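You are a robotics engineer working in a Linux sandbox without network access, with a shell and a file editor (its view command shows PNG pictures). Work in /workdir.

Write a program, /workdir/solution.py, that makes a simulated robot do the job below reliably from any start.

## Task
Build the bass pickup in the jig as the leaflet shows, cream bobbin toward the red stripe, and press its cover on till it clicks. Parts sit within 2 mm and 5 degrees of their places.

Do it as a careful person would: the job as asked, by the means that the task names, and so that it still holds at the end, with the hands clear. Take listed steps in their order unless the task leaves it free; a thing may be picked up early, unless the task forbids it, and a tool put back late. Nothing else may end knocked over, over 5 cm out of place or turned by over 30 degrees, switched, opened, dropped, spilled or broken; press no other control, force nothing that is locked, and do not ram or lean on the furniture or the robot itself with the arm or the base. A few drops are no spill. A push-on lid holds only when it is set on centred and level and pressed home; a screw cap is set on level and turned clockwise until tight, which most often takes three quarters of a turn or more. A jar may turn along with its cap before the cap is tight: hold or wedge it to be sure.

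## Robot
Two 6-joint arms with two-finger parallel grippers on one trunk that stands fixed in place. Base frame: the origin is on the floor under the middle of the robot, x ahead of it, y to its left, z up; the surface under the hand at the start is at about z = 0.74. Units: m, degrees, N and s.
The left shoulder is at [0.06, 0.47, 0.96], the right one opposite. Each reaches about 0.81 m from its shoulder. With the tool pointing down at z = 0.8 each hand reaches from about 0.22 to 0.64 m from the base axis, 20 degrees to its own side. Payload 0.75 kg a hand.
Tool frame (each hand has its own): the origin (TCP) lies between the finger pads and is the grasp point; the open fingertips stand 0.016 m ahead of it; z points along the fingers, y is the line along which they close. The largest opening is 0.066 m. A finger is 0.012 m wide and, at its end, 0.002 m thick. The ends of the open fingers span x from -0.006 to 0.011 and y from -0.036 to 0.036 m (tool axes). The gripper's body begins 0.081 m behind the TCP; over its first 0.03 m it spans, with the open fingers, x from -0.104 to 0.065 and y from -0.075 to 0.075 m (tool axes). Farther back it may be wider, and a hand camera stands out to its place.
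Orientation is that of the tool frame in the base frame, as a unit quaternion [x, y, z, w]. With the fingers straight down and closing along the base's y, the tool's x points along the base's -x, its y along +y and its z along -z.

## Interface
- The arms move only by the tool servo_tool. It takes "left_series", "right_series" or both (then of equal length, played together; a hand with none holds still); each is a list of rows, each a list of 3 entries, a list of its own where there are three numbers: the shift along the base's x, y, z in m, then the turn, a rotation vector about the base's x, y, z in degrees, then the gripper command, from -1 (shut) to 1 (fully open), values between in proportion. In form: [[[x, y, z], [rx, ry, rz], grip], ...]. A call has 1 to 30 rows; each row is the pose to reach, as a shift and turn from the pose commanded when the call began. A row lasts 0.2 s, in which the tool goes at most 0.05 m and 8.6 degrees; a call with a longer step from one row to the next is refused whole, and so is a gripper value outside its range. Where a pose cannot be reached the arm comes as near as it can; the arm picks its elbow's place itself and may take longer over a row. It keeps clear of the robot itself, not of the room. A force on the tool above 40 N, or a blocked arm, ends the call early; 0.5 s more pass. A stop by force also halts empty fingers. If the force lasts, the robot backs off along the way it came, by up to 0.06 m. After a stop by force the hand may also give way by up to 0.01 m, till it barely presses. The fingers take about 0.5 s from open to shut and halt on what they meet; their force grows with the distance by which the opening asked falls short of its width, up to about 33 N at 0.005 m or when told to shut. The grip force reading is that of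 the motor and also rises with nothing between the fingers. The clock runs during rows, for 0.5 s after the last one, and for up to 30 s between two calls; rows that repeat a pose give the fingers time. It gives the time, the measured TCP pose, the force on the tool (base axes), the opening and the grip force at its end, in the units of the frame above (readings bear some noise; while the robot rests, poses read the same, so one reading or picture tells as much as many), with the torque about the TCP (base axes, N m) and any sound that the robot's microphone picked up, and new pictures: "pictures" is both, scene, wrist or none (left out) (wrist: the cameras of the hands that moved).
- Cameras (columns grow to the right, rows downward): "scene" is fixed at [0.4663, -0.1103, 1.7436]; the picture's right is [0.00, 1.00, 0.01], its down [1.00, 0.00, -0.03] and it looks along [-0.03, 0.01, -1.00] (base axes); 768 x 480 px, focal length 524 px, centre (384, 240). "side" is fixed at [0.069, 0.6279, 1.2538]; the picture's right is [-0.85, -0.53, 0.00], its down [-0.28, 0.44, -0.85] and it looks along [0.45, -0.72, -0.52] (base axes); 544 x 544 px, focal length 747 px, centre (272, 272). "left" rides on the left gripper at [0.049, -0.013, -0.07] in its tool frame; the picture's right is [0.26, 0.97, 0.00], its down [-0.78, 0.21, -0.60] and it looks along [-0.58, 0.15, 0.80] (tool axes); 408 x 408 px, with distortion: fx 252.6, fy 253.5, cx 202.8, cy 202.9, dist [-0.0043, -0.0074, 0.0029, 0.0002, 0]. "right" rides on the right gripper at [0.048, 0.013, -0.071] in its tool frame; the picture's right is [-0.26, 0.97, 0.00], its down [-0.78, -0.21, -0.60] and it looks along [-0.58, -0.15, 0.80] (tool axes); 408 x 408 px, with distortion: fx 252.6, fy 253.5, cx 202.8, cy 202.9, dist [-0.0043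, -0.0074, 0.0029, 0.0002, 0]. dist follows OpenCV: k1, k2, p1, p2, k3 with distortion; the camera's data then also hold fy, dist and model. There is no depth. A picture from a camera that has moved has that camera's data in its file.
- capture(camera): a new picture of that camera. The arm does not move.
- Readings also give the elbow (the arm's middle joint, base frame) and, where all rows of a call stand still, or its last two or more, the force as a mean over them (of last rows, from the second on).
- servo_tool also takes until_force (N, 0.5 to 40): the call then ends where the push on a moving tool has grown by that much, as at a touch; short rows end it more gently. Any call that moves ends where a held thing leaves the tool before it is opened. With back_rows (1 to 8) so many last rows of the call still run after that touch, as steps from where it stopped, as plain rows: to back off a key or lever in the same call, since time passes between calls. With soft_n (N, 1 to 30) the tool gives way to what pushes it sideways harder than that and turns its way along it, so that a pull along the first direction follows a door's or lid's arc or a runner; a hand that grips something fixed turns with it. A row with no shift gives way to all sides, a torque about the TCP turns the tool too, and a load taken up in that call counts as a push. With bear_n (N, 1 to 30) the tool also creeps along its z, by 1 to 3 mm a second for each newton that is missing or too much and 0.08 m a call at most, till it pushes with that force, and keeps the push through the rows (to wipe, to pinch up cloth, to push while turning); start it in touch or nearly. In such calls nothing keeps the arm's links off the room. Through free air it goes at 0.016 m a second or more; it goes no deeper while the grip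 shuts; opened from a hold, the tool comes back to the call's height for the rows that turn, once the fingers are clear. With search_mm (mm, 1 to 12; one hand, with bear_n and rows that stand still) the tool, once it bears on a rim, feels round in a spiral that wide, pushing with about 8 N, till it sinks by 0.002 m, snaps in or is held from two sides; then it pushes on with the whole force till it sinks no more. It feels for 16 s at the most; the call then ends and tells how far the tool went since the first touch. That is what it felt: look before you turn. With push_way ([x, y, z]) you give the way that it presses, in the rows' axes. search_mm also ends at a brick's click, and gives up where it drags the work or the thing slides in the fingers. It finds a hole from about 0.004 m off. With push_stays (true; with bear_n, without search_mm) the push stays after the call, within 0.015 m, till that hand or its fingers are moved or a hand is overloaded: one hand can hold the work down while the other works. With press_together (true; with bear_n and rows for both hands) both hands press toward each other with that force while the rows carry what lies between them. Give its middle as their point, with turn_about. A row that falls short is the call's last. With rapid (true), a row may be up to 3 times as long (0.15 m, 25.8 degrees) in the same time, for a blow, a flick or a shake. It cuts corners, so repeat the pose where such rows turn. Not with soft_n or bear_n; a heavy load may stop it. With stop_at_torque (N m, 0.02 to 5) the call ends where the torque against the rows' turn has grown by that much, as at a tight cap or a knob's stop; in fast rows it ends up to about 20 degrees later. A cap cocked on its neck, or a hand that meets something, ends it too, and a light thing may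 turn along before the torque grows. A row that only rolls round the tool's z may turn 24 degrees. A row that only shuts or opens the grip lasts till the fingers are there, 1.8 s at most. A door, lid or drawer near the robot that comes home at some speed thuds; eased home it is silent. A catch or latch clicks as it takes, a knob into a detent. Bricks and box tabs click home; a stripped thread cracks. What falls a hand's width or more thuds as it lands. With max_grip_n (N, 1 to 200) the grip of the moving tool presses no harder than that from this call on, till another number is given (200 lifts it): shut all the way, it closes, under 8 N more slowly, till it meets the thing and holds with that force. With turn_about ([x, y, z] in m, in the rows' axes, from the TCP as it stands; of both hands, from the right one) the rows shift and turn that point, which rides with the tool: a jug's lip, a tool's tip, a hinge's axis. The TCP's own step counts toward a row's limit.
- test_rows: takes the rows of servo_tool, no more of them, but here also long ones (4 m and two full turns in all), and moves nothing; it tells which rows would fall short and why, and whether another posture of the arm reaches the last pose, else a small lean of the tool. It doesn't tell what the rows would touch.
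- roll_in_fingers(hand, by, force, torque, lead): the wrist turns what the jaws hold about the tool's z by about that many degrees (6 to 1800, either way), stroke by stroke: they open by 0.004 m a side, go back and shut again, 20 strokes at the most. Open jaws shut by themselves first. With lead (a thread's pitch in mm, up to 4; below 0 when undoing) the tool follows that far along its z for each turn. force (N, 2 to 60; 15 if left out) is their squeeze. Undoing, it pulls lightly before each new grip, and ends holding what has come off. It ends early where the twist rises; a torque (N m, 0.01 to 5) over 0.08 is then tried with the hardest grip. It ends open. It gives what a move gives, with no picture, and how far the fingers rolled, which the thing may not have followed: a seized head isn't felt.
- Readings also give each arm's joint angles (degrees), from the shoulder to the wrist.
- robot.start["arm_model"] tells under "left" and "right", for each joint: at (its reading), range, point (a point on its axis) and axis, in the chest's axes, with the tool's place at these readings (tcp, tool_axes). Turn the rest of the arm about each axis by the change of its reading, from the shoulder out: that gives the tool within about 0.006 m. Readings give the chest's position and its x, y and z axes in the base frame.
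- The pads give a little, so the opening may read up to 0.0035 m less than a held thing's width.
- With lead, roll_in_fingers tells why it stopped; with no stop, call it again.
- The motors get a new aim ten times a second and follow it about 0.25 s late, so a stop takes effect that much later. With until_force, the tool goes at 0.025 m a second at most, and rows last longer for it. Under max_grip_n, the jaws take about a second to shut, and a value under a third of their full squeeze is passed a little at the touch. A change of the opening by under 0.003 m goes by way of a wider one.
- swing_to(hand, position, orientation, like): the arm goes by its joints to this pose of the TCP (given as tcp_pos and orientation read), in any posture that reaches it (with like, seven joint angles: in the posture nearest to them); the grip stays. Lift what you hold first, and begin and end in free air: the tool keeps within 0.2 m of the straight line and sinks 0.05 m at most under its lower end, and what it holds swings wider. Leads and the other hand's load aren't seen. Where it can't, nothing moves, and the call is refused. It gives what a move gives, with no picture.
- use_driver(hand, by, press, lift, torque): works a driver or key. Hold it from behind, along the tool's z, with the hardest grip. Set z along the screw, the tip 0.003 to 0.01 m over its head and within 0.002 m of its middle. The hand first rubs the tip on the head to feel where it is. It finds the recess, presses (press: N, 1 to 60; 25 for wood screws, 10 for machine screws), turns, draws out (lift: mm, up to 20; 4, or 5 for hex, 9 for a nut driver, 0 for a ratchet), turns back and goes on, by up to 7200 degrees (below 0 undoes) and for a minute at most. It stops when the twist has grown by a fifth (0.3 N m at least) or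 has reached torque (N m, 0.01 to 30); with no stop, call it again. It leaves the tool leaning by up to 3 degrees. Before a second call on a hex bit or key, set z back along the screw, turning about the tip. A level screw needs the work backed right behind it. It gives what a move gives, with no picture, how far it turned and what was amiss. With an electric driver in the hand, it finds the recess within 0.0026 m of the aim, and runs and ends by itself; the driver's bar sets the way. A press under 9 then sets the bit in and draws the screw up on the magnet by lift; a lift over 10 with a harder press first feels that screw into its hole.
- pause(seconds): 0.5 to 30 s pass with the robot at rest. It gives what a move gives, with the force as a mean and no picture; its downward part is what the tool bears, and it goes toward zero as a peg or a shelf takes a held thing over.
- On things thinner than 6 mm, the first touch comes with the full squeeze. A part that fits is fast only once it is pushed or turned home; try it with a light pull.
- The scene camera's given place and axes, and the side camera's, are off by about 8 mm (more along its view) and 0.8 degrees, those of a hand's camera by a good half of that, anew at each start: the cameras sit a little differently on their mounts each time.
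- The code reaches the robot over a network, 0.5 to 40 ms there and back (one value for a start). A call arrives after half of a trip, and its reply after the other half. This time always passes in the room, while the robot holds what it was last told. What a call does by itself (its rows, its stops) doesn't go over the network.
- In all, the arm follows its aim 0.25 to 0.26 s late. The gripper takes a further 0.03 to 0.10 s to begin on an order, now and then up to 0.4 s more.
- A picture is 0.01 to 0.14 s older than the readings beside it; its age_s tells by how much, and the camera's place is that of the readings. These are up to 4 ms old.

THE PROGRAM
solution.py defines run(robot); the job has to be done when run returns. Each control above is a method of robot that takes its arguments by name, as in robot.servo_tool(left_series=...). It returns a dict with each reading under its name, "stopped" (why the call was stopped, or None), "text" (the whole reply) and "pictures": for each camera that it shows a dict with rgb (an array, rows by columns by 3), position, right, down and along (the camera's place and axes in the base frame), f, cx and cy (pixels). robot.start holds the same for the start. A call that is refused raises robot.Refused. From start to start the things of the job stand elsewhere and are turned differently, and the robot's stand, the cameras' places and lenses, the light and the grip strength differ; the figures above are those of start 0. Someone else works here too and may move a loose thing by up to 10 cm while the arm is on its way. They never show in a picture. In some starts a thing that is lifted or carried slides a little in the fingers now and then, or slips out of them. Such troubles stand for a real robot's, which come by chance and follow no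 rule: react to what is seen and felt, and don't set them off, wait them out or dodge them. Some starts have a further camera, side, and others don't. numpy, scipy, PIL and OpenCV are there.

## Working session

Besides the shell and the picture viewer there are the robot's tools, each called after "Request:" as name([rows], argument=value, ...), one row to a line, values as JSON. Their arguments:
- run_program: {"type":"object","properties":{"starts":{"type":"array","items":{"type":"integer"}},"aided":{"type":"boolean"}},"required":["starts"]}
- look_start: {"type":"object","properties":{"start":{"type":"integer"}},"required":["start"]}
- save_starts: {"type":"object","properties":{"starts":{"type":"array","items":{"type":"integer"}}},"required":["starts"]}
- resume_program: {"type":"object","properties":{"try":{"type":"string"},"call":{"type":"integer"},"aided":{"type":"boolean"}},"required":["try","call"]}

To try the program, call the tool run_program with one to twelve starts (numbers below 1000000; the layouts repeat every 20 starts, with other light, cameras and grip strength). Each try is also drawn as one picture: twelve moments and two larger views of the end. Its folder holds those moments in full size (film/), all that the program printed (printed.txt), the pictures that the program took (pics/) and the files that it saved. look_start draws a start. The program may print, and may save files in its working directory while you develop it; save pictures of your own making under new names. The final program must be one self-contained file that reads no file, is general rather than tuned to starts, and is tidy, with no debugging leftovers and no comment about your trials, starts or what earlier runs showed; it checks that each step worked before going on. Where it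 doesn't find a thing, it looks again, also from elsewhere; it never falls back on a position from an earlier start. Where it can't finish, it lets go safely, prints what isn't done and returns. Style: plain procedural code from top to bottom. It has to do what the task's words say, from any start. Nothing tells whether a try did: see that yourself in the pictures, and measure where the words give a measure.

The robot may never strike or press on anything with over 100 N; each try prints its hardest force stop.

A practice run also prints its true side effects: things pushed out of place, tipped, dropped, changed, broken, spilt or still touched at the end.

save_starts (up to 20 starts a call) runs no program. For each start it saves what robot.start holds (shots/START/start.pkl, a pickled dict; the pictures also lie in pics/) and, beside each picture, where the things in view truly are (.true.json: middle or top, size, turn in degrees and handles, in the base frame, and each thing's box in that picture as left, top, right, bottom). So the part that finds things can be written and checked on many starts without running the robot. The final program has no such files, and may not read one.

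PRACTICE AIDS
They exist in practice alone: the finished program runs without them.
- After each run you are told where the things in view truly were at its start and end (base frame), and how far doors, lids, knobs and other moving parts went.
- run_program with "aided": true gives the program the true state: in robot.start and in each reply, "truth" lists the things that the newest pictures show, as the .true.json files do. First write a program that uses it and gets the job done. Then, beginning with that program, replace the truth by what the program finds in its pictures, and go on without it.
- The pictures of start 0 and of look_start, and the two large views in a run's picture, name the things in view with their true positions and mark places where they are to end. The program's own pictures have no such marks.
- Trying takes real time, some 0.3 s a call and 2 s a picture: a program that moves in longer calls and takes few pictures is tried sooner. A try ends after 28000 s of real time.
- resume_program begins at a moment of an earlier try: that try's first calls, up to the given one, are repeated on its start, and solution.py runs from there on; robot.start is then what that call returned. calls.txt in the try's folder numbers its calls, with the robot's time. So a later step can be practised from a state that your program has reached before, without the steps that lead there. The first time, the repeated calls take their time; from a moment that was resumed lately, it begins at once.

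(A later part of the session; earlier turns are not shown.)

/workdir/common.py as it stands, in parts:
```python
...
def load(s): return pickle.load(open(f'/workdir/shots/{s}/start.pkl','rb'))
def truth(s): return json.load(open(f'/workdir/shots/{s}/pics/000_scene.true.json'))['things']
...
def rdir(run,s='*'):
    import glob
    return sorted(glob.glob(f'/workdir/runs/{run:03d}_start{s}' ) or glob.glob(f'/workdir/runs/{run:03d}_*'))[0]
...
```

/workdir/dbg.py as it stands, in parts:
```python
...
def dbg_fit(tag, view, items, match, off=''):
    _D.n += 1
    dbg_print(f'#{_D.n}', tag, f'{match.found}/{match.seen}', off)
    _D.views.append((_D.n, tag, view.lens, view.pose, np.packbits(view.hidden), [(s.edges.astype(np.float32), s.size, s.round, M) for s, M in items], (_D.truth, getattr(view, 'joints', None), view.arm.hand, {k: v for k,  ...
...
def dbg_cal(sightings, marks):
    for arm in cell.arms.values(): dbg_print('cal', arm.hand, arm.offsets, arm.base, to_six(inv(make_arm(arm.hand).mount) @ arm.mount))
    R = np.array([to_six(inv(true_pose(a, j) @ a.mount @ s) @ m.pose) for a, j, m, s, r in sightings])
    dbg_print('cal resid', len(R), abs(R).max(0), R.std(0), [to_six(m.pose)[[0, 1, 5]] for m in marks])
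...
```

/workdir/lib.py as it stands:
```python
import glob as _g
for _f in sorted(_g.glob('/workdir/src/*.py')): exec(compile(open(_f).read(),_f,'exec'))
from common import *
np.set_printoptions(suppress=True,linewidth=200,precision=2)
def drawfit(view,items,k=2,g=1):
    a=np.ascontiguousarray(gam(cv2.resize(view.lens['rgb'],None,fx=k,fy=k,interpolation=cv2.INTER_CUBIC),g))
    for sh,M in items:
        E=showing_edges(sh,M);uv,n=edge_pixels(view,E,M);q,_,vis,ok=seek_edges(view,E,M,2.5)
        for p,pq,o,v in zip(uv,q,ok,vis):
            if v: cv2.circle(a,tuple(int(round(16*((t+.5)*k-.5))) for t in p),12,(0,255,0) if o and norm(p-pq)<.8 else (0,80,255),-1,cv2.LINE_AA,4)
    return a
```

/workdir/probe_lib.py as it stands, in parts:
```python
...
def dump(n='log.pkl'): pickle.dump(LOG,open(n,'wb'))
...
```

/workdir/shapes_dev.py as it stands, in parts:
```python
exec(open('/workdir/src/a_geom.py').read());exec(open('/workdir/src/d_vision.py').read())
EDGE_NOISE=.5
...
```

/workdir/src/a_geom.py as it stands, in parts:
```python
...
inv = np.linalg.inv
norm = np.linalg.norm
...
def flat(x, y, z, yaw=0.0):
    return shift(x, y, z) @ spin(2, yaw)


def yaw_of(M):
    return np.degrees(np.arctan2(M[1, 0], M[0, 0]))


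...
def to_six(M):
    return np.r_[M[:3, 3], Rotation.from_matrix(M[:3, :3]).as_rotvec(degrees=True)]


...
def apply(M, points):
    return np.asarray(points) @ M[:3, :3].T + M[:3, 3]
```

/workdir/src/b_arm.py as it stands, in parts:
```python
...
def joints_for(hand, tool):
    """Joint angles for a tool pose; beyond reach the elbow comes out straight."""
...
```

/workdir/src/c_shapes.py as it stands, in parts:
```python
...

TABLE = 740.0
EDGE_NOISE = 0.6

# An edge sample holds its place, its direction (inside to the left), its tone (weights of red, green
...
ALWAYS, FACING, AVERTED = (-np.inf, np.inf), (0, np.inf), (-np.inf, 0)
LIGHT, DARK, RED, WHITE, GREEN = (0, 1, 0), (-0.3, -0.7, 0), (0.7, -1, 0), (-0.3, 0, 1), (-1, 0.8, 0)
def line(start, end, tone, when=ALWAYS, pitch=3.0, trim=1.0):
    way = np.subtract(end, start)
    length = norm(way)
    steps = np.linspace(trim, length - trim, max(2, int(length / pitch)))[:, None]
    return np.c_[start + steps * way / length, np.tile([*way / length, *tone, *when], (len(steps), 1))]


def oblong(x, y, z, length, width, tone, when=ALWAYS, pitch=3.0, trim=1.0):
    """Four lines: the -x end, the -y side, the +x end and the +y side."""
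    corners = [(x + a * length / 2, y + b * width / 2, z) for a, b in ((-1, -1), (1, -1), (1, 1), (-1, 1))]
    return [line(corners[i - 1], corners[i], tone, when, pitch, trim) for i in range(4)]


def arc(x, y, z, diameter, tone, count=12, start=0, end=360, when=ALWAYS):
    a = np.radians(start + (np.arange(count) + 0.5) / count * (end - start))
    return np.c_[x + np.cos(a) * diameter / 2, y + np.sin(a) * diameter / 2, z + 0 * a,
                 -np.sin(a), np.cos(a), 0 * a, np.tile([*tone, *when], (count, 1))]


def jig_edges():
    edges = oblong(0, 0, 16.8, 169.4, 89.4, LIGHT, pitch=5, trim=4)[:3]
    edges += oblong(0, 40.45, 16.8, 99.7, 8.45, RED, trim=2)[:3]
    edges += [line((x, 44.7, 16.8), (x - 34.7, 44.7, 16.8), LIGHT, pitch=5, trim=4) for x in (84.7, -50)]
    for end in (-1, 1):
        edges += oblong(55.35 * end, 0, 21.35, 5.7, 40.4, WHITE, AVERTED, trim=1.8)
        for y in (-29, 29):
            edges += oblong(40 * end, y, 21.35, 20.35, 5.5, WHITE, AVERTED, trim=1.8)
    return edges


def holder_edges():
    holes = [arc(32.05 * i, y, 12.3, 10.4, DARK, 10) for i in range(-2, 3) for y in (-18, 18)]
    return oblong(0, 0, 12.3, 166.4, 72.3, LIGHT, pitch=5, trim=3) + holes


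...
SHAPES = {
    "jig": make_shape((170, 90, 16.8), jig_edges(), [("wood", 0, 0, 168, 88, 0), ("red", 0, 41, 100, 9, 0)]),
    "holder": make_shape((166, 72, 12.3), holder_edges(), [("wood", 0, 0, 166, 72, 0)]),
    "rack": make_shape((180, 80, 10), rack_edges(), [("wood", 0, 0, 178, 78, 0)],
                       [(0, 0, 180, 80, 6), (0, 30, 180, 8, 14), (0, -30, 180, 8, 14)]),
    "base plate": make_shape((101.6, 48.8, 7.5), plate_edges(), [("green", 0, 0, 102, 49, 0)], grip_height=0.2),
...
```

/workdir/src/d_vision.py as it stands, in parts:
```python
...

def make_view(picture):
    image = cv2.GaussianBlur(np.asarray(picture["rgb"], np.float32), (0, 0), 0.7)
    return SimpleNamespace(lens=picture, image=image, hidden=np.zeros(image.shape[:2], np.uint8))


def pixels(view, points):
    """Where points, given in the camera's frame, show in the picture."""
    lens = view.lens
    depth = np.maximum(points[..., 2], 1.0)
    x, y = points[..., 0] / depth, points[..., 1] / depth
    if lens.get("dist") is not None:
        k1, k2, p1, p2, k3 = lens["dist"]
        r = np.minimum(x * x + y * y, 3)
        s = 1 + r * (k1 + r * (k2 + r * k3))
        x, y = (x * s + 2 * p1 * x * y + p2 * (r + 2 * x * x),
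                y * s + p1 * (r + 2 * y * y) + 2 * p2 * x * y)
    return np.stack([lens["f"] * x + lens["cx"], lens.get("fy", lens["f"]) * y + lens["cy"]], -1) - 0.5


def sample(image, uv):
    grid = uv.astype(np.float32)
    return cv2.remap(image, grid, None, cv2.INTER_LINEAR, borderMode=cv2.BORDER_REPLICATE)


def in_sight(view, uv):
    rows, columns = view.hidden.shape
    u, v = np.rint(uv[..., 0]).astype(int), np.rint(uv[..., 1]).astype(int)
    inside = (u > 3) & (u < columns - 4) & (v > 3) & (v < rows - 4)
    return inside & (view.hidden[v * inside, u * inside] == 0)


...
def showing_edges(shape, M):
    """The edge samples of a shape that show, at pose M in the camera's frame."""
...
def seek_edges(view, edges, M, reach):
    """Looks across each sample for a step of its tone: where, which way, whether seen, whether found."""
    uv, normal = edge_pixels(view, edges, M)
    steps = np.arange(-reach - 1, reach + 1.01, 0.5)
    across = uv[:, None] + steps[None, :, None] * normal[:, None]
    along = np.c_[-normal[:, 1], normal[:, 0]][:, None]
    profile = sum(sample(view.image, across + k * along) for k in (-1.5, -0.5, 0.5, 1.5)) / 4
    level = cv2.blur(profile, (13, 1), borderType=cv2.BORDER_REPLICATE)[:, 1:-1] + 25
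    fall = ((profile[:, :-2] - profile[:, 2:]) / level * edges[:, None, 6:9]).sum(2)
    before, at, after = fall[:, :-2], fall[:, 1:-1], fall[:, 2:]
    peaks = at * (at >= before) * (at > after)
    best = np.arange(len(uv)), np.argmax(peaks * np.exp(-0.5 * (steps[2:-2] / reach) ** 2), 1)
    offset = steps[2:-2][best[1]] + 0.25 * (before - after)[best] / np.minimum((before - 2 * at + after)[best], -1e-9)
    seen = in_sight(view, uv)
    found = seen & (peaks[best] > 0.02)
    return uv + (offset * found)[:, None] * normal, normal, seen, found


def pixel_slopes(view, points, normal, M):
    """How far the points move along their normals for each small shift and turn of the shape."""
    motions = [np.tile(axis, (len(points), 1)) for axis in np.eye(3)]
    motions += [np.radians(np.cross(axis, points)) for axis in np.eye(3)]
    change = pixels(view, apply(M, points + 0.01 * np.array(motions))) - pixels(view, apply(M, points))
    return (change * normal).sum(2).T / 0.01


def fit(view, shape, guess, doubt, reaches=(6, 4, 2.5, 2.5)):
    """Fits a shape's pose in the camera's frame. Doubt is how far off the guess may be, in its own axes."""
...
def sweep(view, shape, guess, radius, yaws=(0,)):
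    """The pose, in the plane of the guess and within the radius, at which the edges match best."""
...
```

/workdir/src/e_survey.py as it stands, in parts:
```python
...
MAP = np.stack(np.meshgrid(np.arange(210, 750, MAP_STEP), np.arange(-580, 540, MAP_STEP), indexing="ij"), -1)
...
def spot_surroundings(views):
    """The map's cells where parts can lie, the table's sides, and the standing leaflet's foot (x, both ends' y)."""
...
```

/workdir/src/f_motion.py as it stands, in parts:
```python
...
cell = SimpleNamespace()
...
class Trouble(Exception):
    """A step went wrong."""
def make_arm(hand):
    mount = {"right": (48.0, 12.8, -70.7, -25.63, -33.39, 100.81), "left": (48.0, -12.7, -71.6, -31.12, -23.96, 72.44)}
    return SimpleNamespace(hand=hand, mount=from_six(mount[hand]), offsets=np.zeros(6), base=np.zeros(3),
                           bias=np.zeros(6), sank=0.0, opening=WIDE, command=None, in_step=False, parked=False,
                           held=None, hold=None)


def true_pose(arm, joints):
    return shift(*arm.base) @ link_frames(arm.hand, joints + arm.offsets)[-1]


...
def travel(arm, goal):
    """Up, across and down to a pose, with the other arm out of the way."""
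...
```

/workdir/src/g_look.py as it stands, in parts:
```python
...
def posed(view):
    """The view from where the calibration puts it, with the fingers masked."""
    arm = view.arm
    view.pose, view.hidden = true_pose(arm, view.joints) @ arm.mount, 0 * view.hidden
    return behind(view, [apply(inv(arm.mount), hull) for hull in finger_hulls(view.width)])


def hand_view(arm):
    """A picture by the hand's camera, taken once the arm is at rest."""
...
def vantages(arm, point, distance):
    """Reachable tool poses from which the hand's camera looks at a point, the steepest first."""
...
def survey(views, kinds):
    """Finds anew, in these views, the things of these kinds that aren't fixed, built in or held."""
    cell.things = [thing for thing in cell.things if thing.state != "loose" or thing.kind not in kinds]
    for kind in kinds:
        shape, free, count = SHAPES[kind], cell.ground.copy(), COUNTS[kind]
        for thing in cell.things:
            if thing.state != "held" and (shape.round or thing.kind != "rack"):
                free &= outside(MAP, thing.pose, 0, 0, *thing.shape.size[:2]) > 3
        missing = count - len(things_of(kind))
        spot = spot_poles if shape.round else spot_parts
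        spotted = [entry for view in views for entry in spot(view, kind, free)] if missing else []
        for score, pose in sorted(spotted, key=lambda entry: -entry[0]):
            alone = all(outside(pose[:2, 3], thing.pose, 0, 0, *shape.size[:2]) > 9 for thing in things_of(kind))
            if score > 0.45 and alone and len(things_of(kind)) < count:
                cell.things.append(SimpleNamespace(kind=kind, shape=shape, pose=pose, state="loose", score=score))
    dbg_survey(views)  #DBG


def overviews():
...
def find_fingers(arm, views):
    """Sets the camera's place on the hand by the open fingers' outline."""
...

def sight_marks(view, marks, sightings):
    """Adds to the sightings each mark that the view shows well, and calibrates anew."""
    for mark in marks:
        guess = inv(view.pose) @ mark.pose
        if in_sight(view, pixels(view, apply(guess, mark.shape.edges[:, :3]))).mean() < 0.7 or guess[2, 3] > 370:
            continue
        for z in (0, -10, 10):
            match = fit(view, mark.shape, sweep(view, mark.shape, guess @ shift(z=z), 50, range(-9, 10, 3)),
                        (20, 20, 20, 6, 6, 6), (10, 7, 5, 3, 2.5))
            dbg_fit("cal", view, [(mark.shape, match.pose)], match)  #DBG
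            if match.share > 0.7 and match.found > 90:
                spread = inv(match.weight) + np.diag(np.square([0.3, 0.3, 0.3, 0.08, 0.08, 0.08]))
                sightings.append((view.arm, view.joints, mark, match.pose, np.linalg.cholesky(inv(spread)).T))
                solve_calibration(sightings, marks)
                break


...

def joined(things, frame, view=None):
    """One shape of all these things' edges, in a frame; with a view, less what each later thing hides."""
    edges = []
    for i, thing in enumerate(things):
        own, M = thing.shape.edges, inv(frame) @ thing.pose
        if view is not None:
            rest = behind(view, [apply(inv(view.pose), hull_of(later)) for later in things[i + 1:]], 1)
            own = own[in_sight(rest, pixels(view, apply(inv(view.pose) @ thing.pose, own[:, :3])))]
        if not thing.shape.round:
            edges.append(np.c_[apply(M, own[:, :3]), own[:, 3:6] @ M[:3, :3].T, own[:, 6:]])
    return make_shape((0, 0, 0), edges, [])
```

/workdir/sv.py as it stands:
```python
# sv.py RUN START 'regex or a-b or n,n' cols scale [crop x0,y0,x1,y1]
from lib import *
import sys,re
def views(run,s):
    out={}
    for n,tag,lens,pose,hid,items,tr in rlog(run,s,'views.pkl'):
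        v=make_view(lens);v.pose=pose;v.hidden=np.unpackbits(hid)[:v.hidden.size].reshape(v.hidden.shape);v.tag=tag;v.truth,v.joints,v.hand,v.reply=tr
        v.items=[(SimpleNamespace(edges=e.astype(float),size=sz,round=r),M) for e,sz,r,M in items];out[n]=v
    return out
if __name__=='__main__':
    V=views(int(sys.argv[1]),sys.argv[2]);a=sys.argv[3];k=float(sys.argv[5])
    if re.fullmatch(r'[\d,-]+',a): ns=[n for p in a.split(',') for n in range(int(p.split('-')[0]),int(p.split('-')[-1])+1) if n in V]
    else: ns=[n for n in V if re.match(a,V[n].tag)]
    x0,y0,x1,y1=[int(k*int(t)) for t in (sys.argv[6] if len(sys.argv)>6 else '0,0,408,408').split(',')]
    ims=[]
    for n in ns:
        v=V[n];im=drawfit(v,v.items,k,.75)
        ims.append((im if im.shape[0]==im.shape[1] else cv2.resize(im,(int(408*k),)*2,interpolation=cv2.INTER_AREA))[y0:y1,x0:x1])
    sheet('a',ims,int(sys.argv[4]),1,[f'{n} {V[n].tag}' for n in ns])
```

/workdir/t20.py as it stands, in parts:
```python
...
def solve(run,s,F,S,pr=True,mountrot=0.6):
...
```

```bash
cd /workdir; for s in 0 22 5 8 9 16 17 35; do echo == $s; grep -E "\] cal |TEXT" runs/015_start$s/log.txt | cut -c1-250; grep -E "#.* cal" runs/015_start$s/log.txt | awk '{printf "%s ",$5}'; echo; grep -m1 "\] survey" runs/015_start$s/log.txt; done; python -c "
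from common import *
print(truth(0)[:2])"
```

```text
== 0
[66 t144] cal left [-0.78  0.14 -0.38  1.24 -2.64 -1.8 ] [-0.09 -1.15 -1.39] [ 2.25  5.18 -4.94 -0.48  0.3   0.4 ]
[66 t144] cal right [-0.13  0.33  0.05 -1.73 -1.31  3.8 ] [-0.05  1.15  1.35] [-3.76  3.68  8.42  0.03  0.1   0.44]
[66 t144] cal resid 12 [1.92 0.4  0.73 0.51 0.57 0.13] [0.57 0.25 0.35 0.34 0.21 0.07] [array([534.05, -95.22,  89.57]), array([426.16, 116.17,  89.59])]
169/169 154/154 194/194 182/182 160/160 180/180 193/194 173/180 162/194 194/194 194/194 189/189 
[42 t54] survey jig(510,-97,91):0.64 holder(410,118,88):0.89
== 22
[67 t131] cal left [-1.63  0.39  0.18  3.72 -2.13  2.12] [-0.3  -1.15  0.32] [-2.86 -1.48  0.89 -0.19 -0.01  0.36]
[67 t131] cal right [-1.88 -0.01  0.58  2.63  0.88  0.56] [0.27 1.08 2.35] [-0.35 -7.13 -3.76  0.3   0.1   0.2 ]
[67 t131] cal resid 15 [2.42 0.71 1.89 1.68 0.7  0.33] [0.65 0.31 0.71 0.47 0.27 0.11] [array([476.5 , -43.85,  89.36]), array([369.04, 167.77,  89.39])]
127/155 148/164 187/194 129/129 151/194 165/178 165/165 169/169 194/194 165/165 193/193 163/163 179/185 181/182 167/167 
[42 t53] survey jig(474,-47,92):0.76 holder(366,160,95):0.62
== 5
[67 t146] cal left [-0.53 -0.11  0.1   2.3  -1.03  3.  ] [-0.26 -0.68 -1.22] [ 2.93 -7.94 -3.84 -0.14  0.12 -0.07]
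[67 t146] cal right [-1.89  0.11 -0.24  4.1   0.81  1.36] [ 0.24  0.63 -0.04] [-4.55  0.13  3.79 -0.36 -0.46  0.13]
[67 t146] cal resid 10 [0.31 0.46 0.95 0.76 0.99 0.24] [0.18 0.23 0.39 0.31 0.31 0.15] [array([ 479.55, -139.49,   89.77]), array([371.7 ,  72.06,  89.9 ])]
182/194 137/149 182/194 164/164 90/194 91/194 87/193 159/162 161/161 128/182 128/182 90/175 179/179 128/179 166/182 171/186 
[42 t54] survey jig(486,-146,93):0.73 holder(360,67,93):0.59
== 8
[75 t164] cal left [-0.21  0.23 -0.18  1.5  -2.56 -1.46] [-0.28 -1.47 -0.96] [-2.13 -0.44  5.35 -0.1   0.53  0.07]
[75 t164] cal right [-0.11  0.6  -0.4  -0.4  -2.53  1.18] [0.11 1.46 1.83] [ 5.02 -0.96 -3.05  0.03  0.06  0.17]
[75 t164] cal resid 14 [1.38 0.68 1.83 1.55 0.84 0.36] [0.45 0.27 0.71 0.54 0.4  0.13] [array([487.72, -89.21,  90.15]), array([370.28, 110.44,  88.96])]
147/177 153/194 182/182 177/194 137/148 157/157 178/178 194/194 133/158 194/194 173/173 171/194 186/186 146/159 
[42 t53] survey jig(467,-87,92):0.88 holder(344,107,91):0.62
== 9
158/176 180/184 164/194 154/154 159/168 169/169 182/194 171/171 178/178 
[42 t53] survey jig(481,61,90):0.91 holder(371,271,90):0.89
== 16
[67 t140] cal left [-0.82 -0.03 -0.33  1.29 -0.76 -4.44] [ 0.17 -0.71 -2.14] [-0.67 -5.1   6.36  0.3   0.48  0.13]
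[67 t140] cal right [-0.96 -0.19 -0.11  1.23  1.15 -5.14] [-0.19  0.69 -2.06] [-1.51  1.54 -0.71  0.5  -0.36  0.3 ]
[67 t140] cal resid 13 [1.54 0.63 2.51 0.67 0.89 0.5 ] [0.45 0.27 0.93 0.28 0.45 0.18] [array([ 527.4 , -143.05,   89.44]), array([419.36,  67.95,  89.45])]
187/187 179/185 193/194 169/169 170/170 84/125 84/125 84/125 141/141 134/134 161/161 163/176 142/172 173/194 194/194 187/187 
[42 t53] survey jig(522,-157,87):0.80 holder(421,76,86):0.87
== 17
[67 t143] cal left [-0.26  0.22 -0.26  1.07 -2.33 -2.47] [ 0.11 -1.89 -0.52] [-5.38 -1.47  3.33  0.24 -0.14  0.15]
[67 t143] cal right [ 0.16  0.39  0.   -1.77 -2.04 -2.92] [-0.25  1.85  1.45] [-3.73  0.69  2.24 -0.86 -0.12 -0.75]
[67 t143] cal resid 11 [1.42 0.42 0.61 1.38 0.64 0.25] [0.45 0.21 0.3  0.38 0.22 0.11] [array([ 485.06, -141.19,   90.12]), array([375.53,  69.04,  89.98])]
194/194 194/194 147/147 174/194 172/172 155/155 194/194 157/177 185/185 194/194 181/181 
[42 t53] survey jig(467,-146,89):0.82 holder(357,70,87):0.76
== 35
191/191 155/155 182/182 133/133 165/172 194/194 126/137 
[42 t54] survey jig(483,-4,91):0.69 holder(365,212,89):0.92
[{'name': 'pickup base plate', 'centre': [0.39, -0.328, 0.762], 'size': [0.102, 0.049, 0.016], 'yaw': 75.0, 'tilt': 0, 'foot_top_z': [0.754, 0.769], 'box': [238, 193, 296, 232]}, {'name': 'ferrite bar', 'centre': [0.463, -0.335, 0.757], 'size': [0.088, 0.012, 0.006], 'yaw': -86.0, 'tilt': 0, 'foot_top_z': [0.754, 0.76], 'box': [239, 247, 287, 256]}]
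```

```bash
cd /workdir && cat > off.py <<'E'
from sv import *
import glob as _g
def setup(run,s,fresh=False,call=None):
    fs=sorted(_g.glob(rdir(run,s)+'/state*.pkl'),key=lambda f:int(f.split('state')[-1][:-4]))
    vars(cell).update(pickle.load(open(fs[0] if call is None else rdir(run,s)+f'/state{call}.pkl','rb')))
    for t in cell.things: t.shape=SHAPES.get(t.kind,t.shape)
    if fresh: vars(cell).update(arms={h:make_arm(h) for h in('left','right')},things=[],built=[],ground=MAP[...,0]<640,sides=(-450,300),leaflet=(585,-1000,1000))
    V=views(run,s)
    for v in V.values(): v.arm=cell.arms[v.hand];v.width=v.reply[v.hand+'_width']*1000
    return V
def uniq(V,pat):
    out={}
    for v in V.values():
        if re.match(pat,v.tag): out.setdefault(v.reply['time'] if v.tag not in('fingers','survey','cal') else v.joints.tobytes(),v)
    return list(out.values())
import lib
for k in ('dbg_fit','dbg_survey','dbg_print','dbg_cal','dbg_mark'): setattr(lib,k,lambda *a:0)
E
cat > t23.py <<'E'
from off import *
for s in (0,22,5,8,16,17):
    V=setup(15,s)
    for h in ('left','right'):
      for g in (1,2.2):
        out=[]
        for v in V.values():
            if v.tag=='cal' and v.hand==h and v.items[0][0].size[0]==166:
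                v.image=cv2.GaussianBlur((255*(v.lens['rgb']/255.)**g).astype(np.float32),(0,0),.7)
                sh=SHAPES['holder'];m=fit(v,sh,v.items[0][1],(20,20,20,6,6,6),(3,2.5))
                if m.share<.7:continue
                E=showing_edges(sh,m.pose);sp,n,seen,f=seek_edges(v,E,m.pose,2.5)
                miss=((sp-pixels(v,apply(m.pose,E[:,:3])))*n).sum(1);f&=abs(miss)<1
                hole=E[:,7]<0
                A=np.c_[pixel_slopes(v,E[:,:3],n,m.pose),hole,~hole][f];x=np.linalg.lstsq(A,miss[f],rcond=None)[0]
                out.append(f'd{m.pose[2,3]:.0f} h{x[6]:.2f} o{x[7]:.2f} r{(miss[f]-A@x).std():.2f} |')
        print(s,h,g,*out)
E
python t23.py
```

```text
0 left 1 d292 h-0.25 o0.05 r0.10 | d308 h-0.19 o0.09 r0.08 | d305 h-0.14 o0.06 r0.11 | d190 h-0.04 o-0.00 r0.14 | d190 h-0.04 o0.06 r0.11 |
0 left 2.2 d293 h-0.15 o-0.04 r0.09 | d309 h-0.17 o-0.01 r0.08 | d305 h-0.11 o-0.03 r0.11 | d190 h0.04 o-0.12 r0.14 | d190 h0.04 o-0.06 r0.10 |
0 right 1 d187 h-0.36 o0.19 r0.09 | d288 h-0.66 o0.17 r0.12 | d179 h-0.34 o0.21 r0.09 |
0 right 2.2 d188 h-0.11 o-0.01 r0.08 | d290 h-0.28 o0.06 r0.12 | d180 h-0.06 o-0.01 r0.07 |
22 left 1 d284 h-0.66 o0.25 r0.09 | d285 h-0.53 o0.30 r0.10 | d291 h-0.50 o0.26 r0.11 | d194 h-0.35 o0.28 r0.11 | d190 h-0.38 o0.28 r0.09 |
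22 left 2.2 d286 h-0.29 o0.06 r0.08 | d286 h-0.29 o0.08 r0.10 | d292 h-0.30 o0.05 r0.14 | d195 h-0.08 o-0.01 r0.09 | d191 h-0.10 o-0.01 r0.09 |
22 right 1 d364 h-0.72 o0.14 r0.09 | d182 h-0.28 o0.16 r0.10 | d179 h-0.27 o0.19 r0.09 |
22 right 2.2 d366 h-0.39 o0.00 r0.10 | d182 h-0.07 o-0.01 r0.10 | d180 h-0.05 o-0.01 r0.09 |
5 left 1 d307 h-0.25 o0.16 r0.12 | d286 h-0.30 o0.10 r0.13 | d295 h-0.18 o0.04 r0.19 | d187 h-0.04 o0.06 r0.10 | d188 h-0.09 o0.11 r0.11 |
5 left 2.2 d308 h-0.17 o0.10 r0.12 | d286 h-0.15 o0.04 r0.12 | d295 h-0.11 o-0.05 r0.18 | d187 h0.05 o-0.04 r0.10 | d188 h0.01 o0.00 r0.09 |
5 right 1 d190 h-0.55 o0.27 r0.22 |
5 right 2.2 d188 h-0.23 o0.10 r0.12 | d188 h-0.22 o0.11 r0.12 | d189 h-0.24 o0.08 r0.08 | d191 h-0.19 o0.09 r0.11 |
8 left 1 d294 h-0.64 o0.31 r0.11 | d292 h-0.65 o0.35 r0.11 | d188 h-0.48 o0.37 r0.13 | d190 h-0.52 o0.30 r0.12 |
8 left 2.2 d295 h-0.33 o0.07 r0.10 | d294 h-0.38 o0.14 r0.11 | d189 h-0.11 o0.01 r0.14 | d190 h-0.16 o0.01 r0.12 |
8 right 1 d329 h-0.62 o0.17 r0.10 | d183 h-0.25 o0.18 r0.09 | d181 h-0.25 o0.13 r0.13 |
8 right 2.2 d331 h-0.28 o0.05 r0.10 | d183 h-0.04 o0.01 r0.09 | d182 h-0.04 o-0.08 r0.14 |
16 left 1 d304 h-0.38 o0.21 r0.07 | d302 h-0.53 o0.24 r0.09 | d292 h-0.39 o0.20 r0.10 | d188 h-0.25 o0.19 r0.12 | d187 h-0.27 o0.21 r0.10 |
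16 left 2.2 d305 h-0.22 o0.03 r0.09 | d303 h-0.24 o0.04 r0.10 | d293 h-0.19 o0.01 r0.10 | d189 h-0.02 o-0.07 r0.12 | d187 h-0.03 o-0.02 r0.10 |
16 right 1 d182 h-0.45 o0.34 r0.11 | d182 h-0.54 o0.28 r0.14 |
16 right 2.2 d348 h-0.50 o0.06 r0.09 | d348 h-0.49 o0.07 r0.09 | d348 h-0.49 o0.07 r0.09 | d182 h-0.16 o0.08 r0.10 | d183 h-0.21 o0.01 r0.13 |
17 left 1 d304 h-0.22 o0.06 r0.09 | d298 h-0.23 o0.09 r0.11 | d189 h-0.07 o0.03 r0.09 | d189 h-0.07 o0.08 r0.09 |
17 left 2.2 d304 h-0.17 o-0.00 r0.09 | d299 h-0.17 o-0.00 r0.11 | d189 h0.01 o-0.06 r0.09 | d189 h0.01 o-0.02 r0.09 |
17 right 1 d322 h-0.61 o0.17 r0.12 | d184 h-0.30 o0.15 r0.10 | d187 h-0.27 o0.20 r0.08 |
17 right 2.2 d323 h-0.34 o0.02 r0.10 | d184 h-0.09 o-0.01 r0.08 | d187 h-0.09 o0.02 r0.07 |
```

```bash
cd /workdir && python - <<'E'
s=open('src/d_vision.py').read()
a=s.index('def make_view');b=s.index('def pixels')
s=s[:a]+'''def make_view(picture):
    """A picture made ready for measuring. Edges are measured in linear light, where blur doesn't shift them."""
    rgb = np.asarray(picture["rgb"], np.float32)
    image, light = (cv2.GaussianBlur(layer, (0, 0), 0.7) for layer in (rgb, 255 * (rgb / 255) ** 2.2))
    return SimpleNamespace(lens=picture, image=image, light=light, hidden=np.zeros(rgb.shape[:2], np.uint8))


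'''+s[b:]
a=s.index('    profile = sum(');b=s.index('def pixel_slopes')
s=s[:a]+'''    profile = sum(sample(view.light, across + k * along) for k in (-1.5, -0.5, 0.5, 1.5)) / 4
    level = cv2.blur(profile, (13, 1), borderType=cv2.BORDER_REPLICATE)[:, 1:-1] + 6
    each, offset = np.arange(len(uv)), np.zeros(len(uv))
    for window in (reach, 1.0):
        fall = ((profile[:, :-2] - profile[:, 2:]) / level * edges[:, None, 6:9]).sum(2)
        before, at, after = fall[:, :-2], fall[:, 1:-1], fall[:, 2:]
        peaks = at * (at >= before) * (at > after)
        best = each, np.argmax(peaks * np.exp(-0.5 * ((steps[2:-2] - offset[:, None]) / window) ** 2), 1)
        offset = steps[2:-2][best[1]] + 0.25 * (before - after)[best] / np.minimum((before - 2 * at + after)[best], -1e-9)
        level = np.broadcast_to(level, profile[:, 2:].shape)[each, best[1] + 1][:, None]
    seen = in_sight(view, uv)
    found = seen & (peaks[best] > 0.045)
    return uv + (offset * found)[:, None] * normal, normal, seen, found


'''+s[b:]
open('src/d_vision.py','w').write(s)
E
sed -i 's/for g in (1,2.2)/for g in (1,)/' t23.py; python t23.py
```

```text
0 left 1 d293 h0.00 o-0.15 r0.09 | d309 h-0.04 o-0.14 r0.08 | d306 h-0.01 o-0.13 r0.12 | d190 h0.15 o-0.21 r0.15 | d190 h0.17 o-0.18 r0.10 |
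0 right 1 d188 h0.11 o-0.18 r0.09 | d291 h-0.08 o-0.10 r0.12 | d180 h0.14 o-0.17 r0.08 |
22 left 1 d286 h-0.06 o-0.16 r0.08 | d286 h-0.05 o-0.08 r0.10 | d292 h-0.09 o-0.11 r0.16 | d195 h0.12 o-0.17 r0.09 | d191 h0.09 o-0.21 r0.10 |
22 right 1 d367 h-0.15 o-0.16 r0.09 | d182 h0.11 o-0.18 r0.10 | d180 h0.14 o-0.18 r0.09 |
5 left 1 d308 h-0.05 o0.00 r0.13 | d286 h0.01 o-0.09 r0.16 | d296 h0.01 o-0.16 r0.16 | d188 h0.16 o-0.14 r0.10 | d188 h0.13 o-0.12 r0.10 |
5 right 1 d189 h0.09 o-0.17 r0.09 | d189 h0.08 o-0.17 r0.10 | d191 h0.12 o-0.13 r0.11 |
8 left 1 d296 h-0.08 o-0.16 r0.11 | d295 h-0.12 o-0.10 r0.12 | d189 h0.11 o-0.17 r0.13 | d191 h0.09 o-0.22 r0.12 |
8 right 1 d332 h-0.08 o-0.08 r0.10 | d183 h0.13 o-0.15 r0.09 | d182 h0.15 o-0.19 r0.13 |
16 left 1 d306 h-0.04 o-0.14 r0.10 | d303 h-0.05 o-0.10 r0.10 | d294 h-0.02 o-0.14 r0.11 | d189 h0.12 o-0.21 r0.12 | d187 h0.14 o-0.18 r0.10 |
16 right 1 d350 h-0.18 o-0.13 r0.10 | d350 h-0.18 o-0.13 r0.10 | d350 h-0.17 o-0.12 r0.11 | d182 h0.11 o-0.13 r0.10 | d183 h0.08 o-0.24 r0.14 |
17 left 1 d304 h-0.02 o-0.14 r0.09 | d299 h-0.01 o-0.12 r0.12 | d189 h0.15 o-0.17 r0.10 | d189 h0.15 o-0.14 r0.10 |
17 right 1 d325 h-0.10 o-0.12 r0.10 | d184 h0.10 o-0.15 r0.09 | d187 h0.11 o-0.16 r0.09 |
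```

```bash
cd /workdir && sed -i 's/arc(32.05 \* i, y, 12.3, 10.4, DARK, 10)/arc(32 * i, y, 12, 10.6, DARK, 10)/; s/oblong(0, 0, 12.3, 166.4, 72.3, LIGHT/oblong(0, 0, 12, 166, 72, LIGHT/; s/(166, 72, 12.3)/(166, 72, 12)/' src/c_shapes.py && cat > refit.py <<'E'
from off import *
def refit(builder,p0,sig,obs,rnd=False,names=None,doubt=(20,20,20,6,6,6)):
    """obs: list of (view,pose); builder(p)->edges list"""
    p=np.array(p0,float);p0=p.copy()
    for it in range(3):
        H=np.diag(1/np.square(sig));g=H@(p0-p);n=0;rs=[]
        E0=np.vstack(builder(p));D=[(np.vstack(builder(p+1e-6*e))[:,:3]-E0[:,:3])/1e-6 for e in np.eye(len(p))]
        sh=SimpleNamespace(edges=np.c_[E0,np.arange(len(E0))],round=False,size=0)
        for v,M in obs:
            m=fit(v,sh,M,doubt,(3,2.5,2))
            if m.share<.6: continue
            E=showing_edges(sh,m.pose);sp,nn,seen,f=seek_edges(v,E,m.pose,2);idx=E[:,-1].astype(int)
            u=pixels(v,apply(m.pose,E[:,:3]));miss=((sp-u)*nn).sum(1);w=f/(1+(miss/.4)**2)/.3
            A=np.vstack([pixel_slopes(v,E[:,:3],nn,m.pose)*w[:,None],np.diag(1/np.array(doubt))])
            B=np.array([((pixels(v,apply(m.pose,E[:,:3]+.01*d[idx]))-u)*nn).sum(1)/.01 for d in D]).T*w[:,None];B=np.vstack([B,np.zeros((6,len(p)))])
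            r=np.r_[miss*w,-to_six(inv(M)@m.pose)/doubt]
            Pn=np.linalg.pinv(A);B-=A@(Pn@B);H+=B.T@B;g+=B.T@r;n+=1;rs.append(np.median(abs(miss[f])))
        p=p+np.linalg.solve(H,g)
    print(n,'views, med',np.mean(rs).round(3),*[f'{nm}={a:.2f}±{b:.2f}' for nm,a,b in zip(names.split(),p,np.sqrt(np.diag(inv(H))))]);return p
def collect(runs,pat,size=None):
    out=[]
    for run,ss in runs:
        for s in ss:
            out+=[(v,v.items[0][1]) for v in views(run,s).values() if re.match(pat,v.tag) and (size is None or v.items[0][0].size[0]==size)]
    return out
E
cat > t24.py <<'E'
from refit import *
def jig(p):
    L,W,rl,ry,rz,ex0,ex1,ew,sx0,sx1,sy0,sy1,h=p;T=16
    e=oblong(0,0,T,L,W,LIGHT,pitch=5.01,trim=4)[:3]
    e+=[line((-rl/2,ry,T+rz),(rl/2,ry,T+rz),RED,trim=2),line((rl/2,ry,T+rz),(rl/2,45,T+rz),RED,pitch=9,trim=2),line((-rl/2,45,T+rz),(-rl/2,ry,T+rz),RED,pitch=9,trim=2)]
    e+=[line((x,W/2,T),(x-34.7,W/2,T),LIGHT,pitch=5,trim=4) for x in (84.7,-50)]
    for end in(-1,1):
        e+=oblong((ex0+ex1)/2*end,0,T+h,ex1-ex0,ew,WHITE,AVERTED,trim=1.8)
        e+=oblong((ex0+ex1)/2*end,0,T,ex1-ex0,ew,WHITE,FACING,trim=1.8)
        for y in(-1,1):
            e+=oblong((sx0+sx1)/2*end,y*(sy0+sy1)/2,T+h,sx1-sx0,sy1-sy0,WHITE,AVERTED,trim=1.8)
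            e+=oblong((sx0+sx1)/2*end,y*(sy0+sy1)/2,T,sx1-sx0,sy1-sy0,WHITE,FACING,trim=1.8)
    return e
obs=collect([(15,(0,22,5,8,9,16,17,35))],'cal',170)
for WHITE in ((-0.3,0,1),(-1,0,1)):
  refit(jig,[170,90,100,36.2,0,52.5,58.2,40.4,30,50,26.2,31.8,4.6],[.001]+[1]*12,obs,names='L W rl ry rz ex0 ex1 ew sx0 sx1 sy0 sy1 h')
def hol(p):
    L,W,px,py,d,z=p
    return oblong(0,0,12,L,W,LIGHT,pitch=5,trim=3)+[arc(px*i,y*py,12+z,d,DARK,10) for i in range(-2,3) for y in(-1,1)]
refit(hol,[166,72,32,18,10.6,0],[1,1,.001,1,1,1],collect([(15,(0,22,5,8,9,16,17,35))],'cal',166),names='L W px py d z')
E
python t24.py
```

```text
39 views, med 0.123 L=170.00±0.00 W=89.53±0.02 rl=101.01±0.05 ry=35.95±0.01 rz=0.84±0.06 ex0=53.05±0.02 ex1=58.30±0.02 ew=40.04±0.04 sx0=30.29±0.03 sx1=50.24±0.02 sy0=26.35±0.02 sy1=31.59±0.01 h=5.01±0.05
39 views, med 0.125 L=170.00±0.00 W=89.53±0.02 rl=101.01±0.05 ry=35.95±0.01 rz=0.85±0.05 ex0=52.95±0.02 ex1=58.22±0.02 ew=39.83±0.04 sx0=30.38±0.02 sx1=50.15±0.02 sy0=26.32±0.02 sy1=31.52±0.01 h=4.95±0.05
61 views, med 0.071 L=165.96±0.03 W=71.96±0.02 px=32.00±0.00 py=18.01±0.01 d=10.48±0.01 z=-0.03±0.02
```

```bash
cd /workdir && python - <<'E'
s=open('src/c_shapes.py').read()
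a=s.index('def jig_edges');b=s.index('def holder_edges')
s=s[:a]+'''def block_edges(x, y, low, high, length, width, tone, pitch=3.0, trim=1.0):
    """The outline of a block against what lies under it."""
    return (oblong(x, y, high, length, width, tone, AVERTED, pitch, trim)
            + oblong(x, y, low, length, width, tone, FACING, pitch, trim))


def jig_edges():
    edges = oblong(0, 0, JIG_TOP, 170, 89.5, LIGHT, pitch=5, trim=4)[:3]
    edges += oblong(0, 40.5, JIG_TOP + 0.8, 101, 9, RED, trim=2)[:3]
    edges += [line((x, 44.75, JIG_TOP), (x - 34, 44.75, JIG_TOP), LIGHT, pitch=5, trim=4) for x in (85, -51)]
    for end in (-1, 1):
        edges += block_edges(55.6 * end, 0, JIG_TOP, JIG_TOP + 5, 5.25, 40, WHITE, trim=1.8)
        for y in (-28.95, 28.95):
            edges += block_edges(40.25 * end, y, JIG_TOP, JIG_TOP + 5, 19.9, 5.2, WHITE, trim=1.8)
    return edges


'''+s[b:]
s=s.replace('TABLE = 740.0\n','TABLE = 740.0\nJIG_TOP = 16.0\n').replace('(170, 90, 16.8)','(170, 90, JIG_TOP)')
open('src/c_shapes.py','w').write(s)
s=open('src/g_look.py').read()
a=s.index('def sight_marks');b=s.index('def joined')
s=s[:a]+'''def sight_marks(views, marks, radius):
    """Each mark that a view shows well, as (view, mark, its pose in the camera's frame, the root of its weight)."""
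    sightings = []
    for view in map(posed, views):
        for mark in marks:
            guess = inv(view.pose) @ mark.pose
            if in_sight(view, pixels(view, apply(guess, mark.shape.edges[:, :3]))).mean() < 0.6 or norm(guess[:3, 3]) > 430:
                continue
            guess = sweep(view, mark.shape, guess, radius, np.linspace(-radius, radius, 7) / 6)
            match = fit(view, mark.shape, guess, (20, 20, 20, 6, 6, 6), (8, 6, 4, 3, 2.5, 2))
            dbg_fit("cal", view, [(mark.shape, match.pose)], match)  #DBG
            if match.share > 0.75 and match.found > 75:
                spread = inv(match.weight) + np.diag(np.square([0.2, 0.2, 0.2, 0.05, 0.05, 0.05]))
                sightings.append((view, mark, match.pose, np.linalg.cholesky(inv(spread)).T))
    return sightings


def solve_calibration(sightings, marks):
    """Fits both arms' joint offsets, and the marks' places, to all that the hands' cameras saw of the marks."""
    arms = list(cell.arms.values())
    places = [flat(*mark.pose[:2, 3], TABLE, yaw_of(mark.pose)) for mark in marks]
    doubt = np.r_[[1.5, 0.7, 0.7, 3, 3, 3, 1, 1, 1] * len(arms), [30, 30, 5] * len(marks)]

    def misses(values):
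        for arm, own in zip(arms, values[:18].reshape(2, 9)):
            arm.offsets, arm.base = own[:6], own[6:]
        for mark, place, (x, y, yaw) in zip(marks, places, values[18:].reshape(-1, 3)):
            mark.pose = place @ flat(x, y, 0, yaw)
        return np.concatenate([values / doubt] + [
            root @ to_six(inv(true_pose(view.arm, view.joints) @ view.arm.mount @ seen) @ mark.pose)
            for view, mark, seen, root in sightings])

    values = np.zeros(len(doubt))
    for loss in ("soft_l1", "cauchy"):
        values = least_squares(misses, values, loss=loss, f_scale=3.0, x_scale=doubt, ftol=1e-4).x
    misses(values)
    for arm in arms:
        arm.tool = true_pose(arm, arm.joints)


def close_views(arm, marks, views):
    """Views of the marks from postures as unlike as can be."""
    used, taken = [view.joints for view in views if view.arm is arm], []
    for mark in marks * 2:
        poses = vantages(arm, mark.pose[:3, 3], 190) or vantages(arm, mark.pose[:3, 3], 280)
        if poses:
            travel(arm, max(poses, key=lambda tool: norm((joints_for(arm.hand, tool) - used) * (1, 2, 1, 1, 1.5, 0.4), axis=1).min()))
            used.append(arm.joints)
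            taken.append(hand_view(arm))
    return taken


def calibrate():
    """Calibrates both arms on the large things that lie flat on the table. Gives the views that it took."""
    views = overviews()
    for arm in cell.arms.values():
        find_fingers(arm, [view for view in views if view.arm is arm])
    survey(views, ("jig", "holder", "cover"))
    marks = list(cell.things)
    solve_calibration(sight_marks(views, marks, 55), marks)
    cell.ground, cell.sides, cell.leaflet = spot_surroundings([posed(view) for view in views])
    for arm in sorted(cell.arms.values(), key=lambda arm: arm.parked):
        views += close_views(arm, marks, views)
    sightings = sight_marks(views, marks, 15)
    solve_calibration(sightings, marks)
    dbg_cal(sightings, marks)  #DBG
    for arm in cell.arms.values():
        if sum(sighting[0].arm is arm for sighting in sightings) < 3:
            raise Trouble(f"the {arm.hand} arm couldn't be calibrated")
    return views


'''+s[b:]
s=s.replace("for view in views for entry in spot(view, kind, free)","for view in views for entry in spot(posed(view), kind, free)")
open('src/g_look.py','w').write(s)
s=open('src/a_geom.py').read()
s=s.replace("Rotation.from_matrix(M[:3, :3]).as_rotvec(degrees=True)","np.degrees(cv2.Rodrigues(M[:3, :3].copy())[0][:, 0])")
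#open('src/a_geom.py','w').write(s)
s=open('dbg.py').read()
s=s.replace("inv(true_pose(a, j) @ a.mount @ s) @ m.pose) for a, j, m, s, r","inv(true_pose(v.arm, v.joints) @ v.arm.mount @ s) @ m.pose) for v, m, s, r")
open('dbg.py','w').write(s)
E
cat > t25.py <<'E'
from off import *
import time,multiprocessing as mp
cv2.setNumThreads(1)
def one(s):
    t0=time.time();V=setup(15,s,True);O=uniq(V,'fingers');A=uniq(V,'fingers|cal')
    for arm in cell.arms.values(): find_fingers(arm,[v for v in O if v.arm is arm])
    t1=time.time();survey(O,("jig","holder","cover"));marks=list(cell.things);t2=time.time()
    S=sight_marks(O,marks,55);t3=time.time();solve_calibration(S,marks);t4=time.time();n1=[sum(x[0].hand==h for x in S) for h in cell.arms]
    S=sight_marks(A,marks,15);solve_calibration(S,marks)
    out=f'{s} {np.diff([t0,t1,t2,t3,t4])} {n1} {[sum(x[0].hand==h for x in S) for h in cell.arms]} {[round(float(m.score),2) for m in marks]}\n'
    for a in cell.arms.values(): out+=f'  {a.offsets} {a.base}\n'
    for m in marks:
        R=np.array([to_six(inv(m.pose)@true_pose(v.arm,v.joints)@v.arm.mount@p) for v,k,p,r in S if k is m])
        if len(R): out+=f'  {m.kind} {len(R)} {np.median(R,0)} {R.std(0)}\n'
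    pickle.dump((vars(cell),[posed(v) for v in A],S),open(f'/tmp/cal{s}.pkl','wb'))
    return out
if __name__=='__main__':
    with mp.Pool(2) as p: print(''.join(p.map(one,(0,22,5,8,9,16,17,35))))
E
OMP_NUM_THREADS=1 python t25.py
```

```text
multiprocessing.pool.RemoteTraceback: 
"""
Traceback (most recent call last):
  File "/workdir/t25.py", line 8, in one
    S=sight_marks(O,marks,55);t3=time.time();solve_calibration(S,marks);t4=time.time();n1=[sum(x[0].hand==h for x in S) for h in cell.arms]
                                             ~~~~~~~~~~~~~~~~~^^^^^^^^^
  File "/workdir/src/g_look.py", line 134, in solve_calibration
    arm.tool = true_pose(arm, arm.joints)
                              ^^^^^^^^^^
AttributeError: 'types.SimpleNamespace' object has no attribute 'joints'
"""

The above exception was the direct cause of the following exception:

Traceback (most recent call last):
  File "/workdir/t25.py", line 18, in <module>
    with mp.Pool(2) as p: print(''.join(p.map(one,(0,22,5,8,9,16,17,35))))
                                        ~~~~~^^^^^^^^^^^^^^^^^^^^^^^^^^^
AttributeError: 'types.SimpleNamespace' object has no attribute 'joints'
```

```bash
cd /workdir && sed -i 's/for v in V.values(): v.arm=cell.arms\[v.hand\];/for v in V.values(): v.arm=cell.arms[v.hand];vars(v.arm).setdefault("joints",v.joints);/' off.py; export OMP_NUM_THREADS=1; time python t25.py
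```

```text
0 [ 3.29 40.47  8.26  1.81] [5, 8] [7, 12] [0.57, 0.86, 0.74]
  [-0.83  0.17 -0.39  1.18 -2.57 -1.77] [-0.03 -0.88 -2.11]
  [-0.07  0.5  -0.12 -1.7  -1.2   3.87] [0.02 0.88 1.83]
  jig 5 [ 0.02  0.08 -0.79  0.49  0.01  0.05] [0.37 0.69 0.59 0.09 0.07 0.05]
  holder 10 [-0.05  0.    0.17 -0.09 -0.06  0.02] [0.23 0.27 0.35 0.28 0.16 0.06]
  cover 4 [-0.78 -0.62 -2.21 -0.53  1.44  0.23] [0.24 2.03 0.77 1.1  1.05 0.2 ]
22 [ 3.42 39.37  7.13  1.06] [3, 7] [7, 9] [0.82, 0.66, 0.85]
  [-1.76  0.39  0.24  3.66 -1.98  2.17] [-0.1  -0.27 -0.15]
  [-1.68 -0.25  0.63  2.61  1.01  0.73] [0.1  0.3  1.05]
  jig 6 [-0.04 -0.02 -0.79  0.56 -0.03 -0.04] [0.48 0.46 0.81 0.26 0.23 0.11]
  holder 6 [-0.06  0.11 -0.16  0.57  0.22  0.01] [0.33 0.32 0.21 0.24 0.12 0.07]
  cover 4 [ 0.44  0.06 -1.65  0.35 -0.47 -0.02] [0.68 0.7  0.97 0.19 0.68 0.1 ]
5 [ 2.62 36.18  6.98  0.82] [2, 8] [5, 14] [0.71, 0.53, 0.81]
  [-0.88 -0.    0.09  2.28 -1.01  2.97] [-0.09 -0.12 -1.35]
  [-1.9   0.29 -0.08  4.37  0.79  1.56] [0.08 0.15 2.81]
  jig 7 [ 0.06  0.05 -0.49  0.46  0.11  0.  ] [0.32 0.39 0.61 0.29 0.2  0.07]
  holder 8 [-0.06 -0.09  0.19 -0.21 -0.01  0.05] [0.16 0.24 0.76 0.33 0.11 0.13]
  cover 4 [-0.04 -0.29 -0.9   0.05 -0.11  0.01] [0.85 0.28 1.67 0.25 0.52 0.06]
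8 [ 2.65 37.48  7.13  1.35] [2, 9] [6, 11] [0.85, 0.67, 0.96]
  [-0.29  0.17 -0.13  1.4  -2.52 -1.51] [-0.01 -1.16 -1.71]
  [-0.08  0.61 -0.46 -0.34 -2.37  1.29] [0.01 1.16 1.53]
  jig 6 [ 0.09  0.01 -0.52  0.18  0.01 -0.01] [0.24 0.52 0.84 0.19 0.2  0.07]
  holder 7 [-0.04 -0.03  0.32  0.05 -0.04 -0.  ] [0.12 0.19 0.31 0.19 0.11 0.04]
  cover 4 [-0.47 -0.24 -1.77  0.39  0.18  0.06] [1.05 0.33 1.45 0.87 0.78 0.17]
9 [ 2.55 37.53  5.71  1.05] [7, 3] [7, 6] [0.85, 0.94, 0.95]
  [ 0.28 -0.36  0.02 -0.52  1.21 -0.29] [ 0.03 -2.09 -3.19]
  [ 0.76  0.24  0.21 -3.08  0.37 -3.5 ] [-0.03  2.06  0.23]
  jig 5 [-0.06  0.05 -0.41  0.13  0.08 -0.01] [0.13 0.64 0.5  0.37 0.11 0.07]
  holder 4 [ 0.11 -0.15  0.42 -0.47  0.01  0.  ] [0.12 0.33 0.15 0.1  0.09 0.02]
  cover 4 [ 1.61 -0.33 -3.1   0.23 -0.52 -0.13] [1.04 0.85 0.94 0.56 0.84 0.16]
16 [ 2.64 36.58  7.13  1.39] [3, 9] [5, 12] [0.76, 0.92, 0.85]
  [-0.82  0.15 -0.37  1.22 -0.73 -4.5 ] [-0.05 -0.87 -1.46]
  [-0.91 -0.23 -0.08  1.29  1.3  -5.12] [ 0.05  0.87 -2.22]
  jig 6 [-0.05 -0.1  -0.35 -0.05  0.07 -0.02] [0.55 0.77 0.32 0.35 0.16 0.08]
  holder 8 [ 0.01 -0.02  0.04 -0.09 -0.03  0.02] [0.25 0.29 0.31 0.12 0.14 0.04]
  cover 3 [-0.19 -0.22 -1.47 -0.26  0.58 -0.16] [0.61 0.22 1.23 0.1  0.53 0.18]
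17 [ 2.88 38.67  6.98  0.99] [3, 8] [5, 12] [0.8, 0.74, 0.92]
  [-0.34  0.33 -0.26  1.05 -2.35 -2.47] [-0.   -1.86 -0.42]
  [ 0.2   0.5  -0.05 -1.69 -1.9  -2.72] [0.   1.85 2.38]
  jig 5 [ 0.05 -0.17 -0.7   0.05  0.06  0.  ] [0.52 0.35 0.87 0.53 0.28 0.12]
  holder 8 [-0.04 -0.04  0.24  0.21  0.02 -0.  ] [0.19 0.29 0.49 0.14 0.06 0.06]
  cover 4 [ 0.58 -0.41 -3.03 -1.46 -1.36  0.13] [2.38 3.84 2.32 1.06 0.81 0.7 ]
35 [ 2.96 37.06  5.57  1.17] [6, 3] [6, 4] [0.65, 0.91, 0.93]
  [-0.4   0.36 -0.53  1.02  1.96  0.21] [ 0.03  0.23 -1.84]
  [ 1.1  -0.08  0.61 -2.88  0.81 -5.08] [-0.02 -0.24  0.11]
  jig 2 [ 0.17  0.2  -1.5  -0.64 -1.14 -0.02] [1.2  0.25 0.82 0.61 1.67 0.13]
  holder 5 [-0.06  0.01 -0.07 -0.05  0.02  0.  ] [0.22 0.24 0.28 0.06 0.13 0.03]
  cover 3 [ 0.34 -0.67 -1.89 -0.55  0.11 -0.07] [0.84 0.35 0.54 0.25 1.31 0.26]

real	3m32.664s
user	6m30.523s
sys	0m5.529s
```

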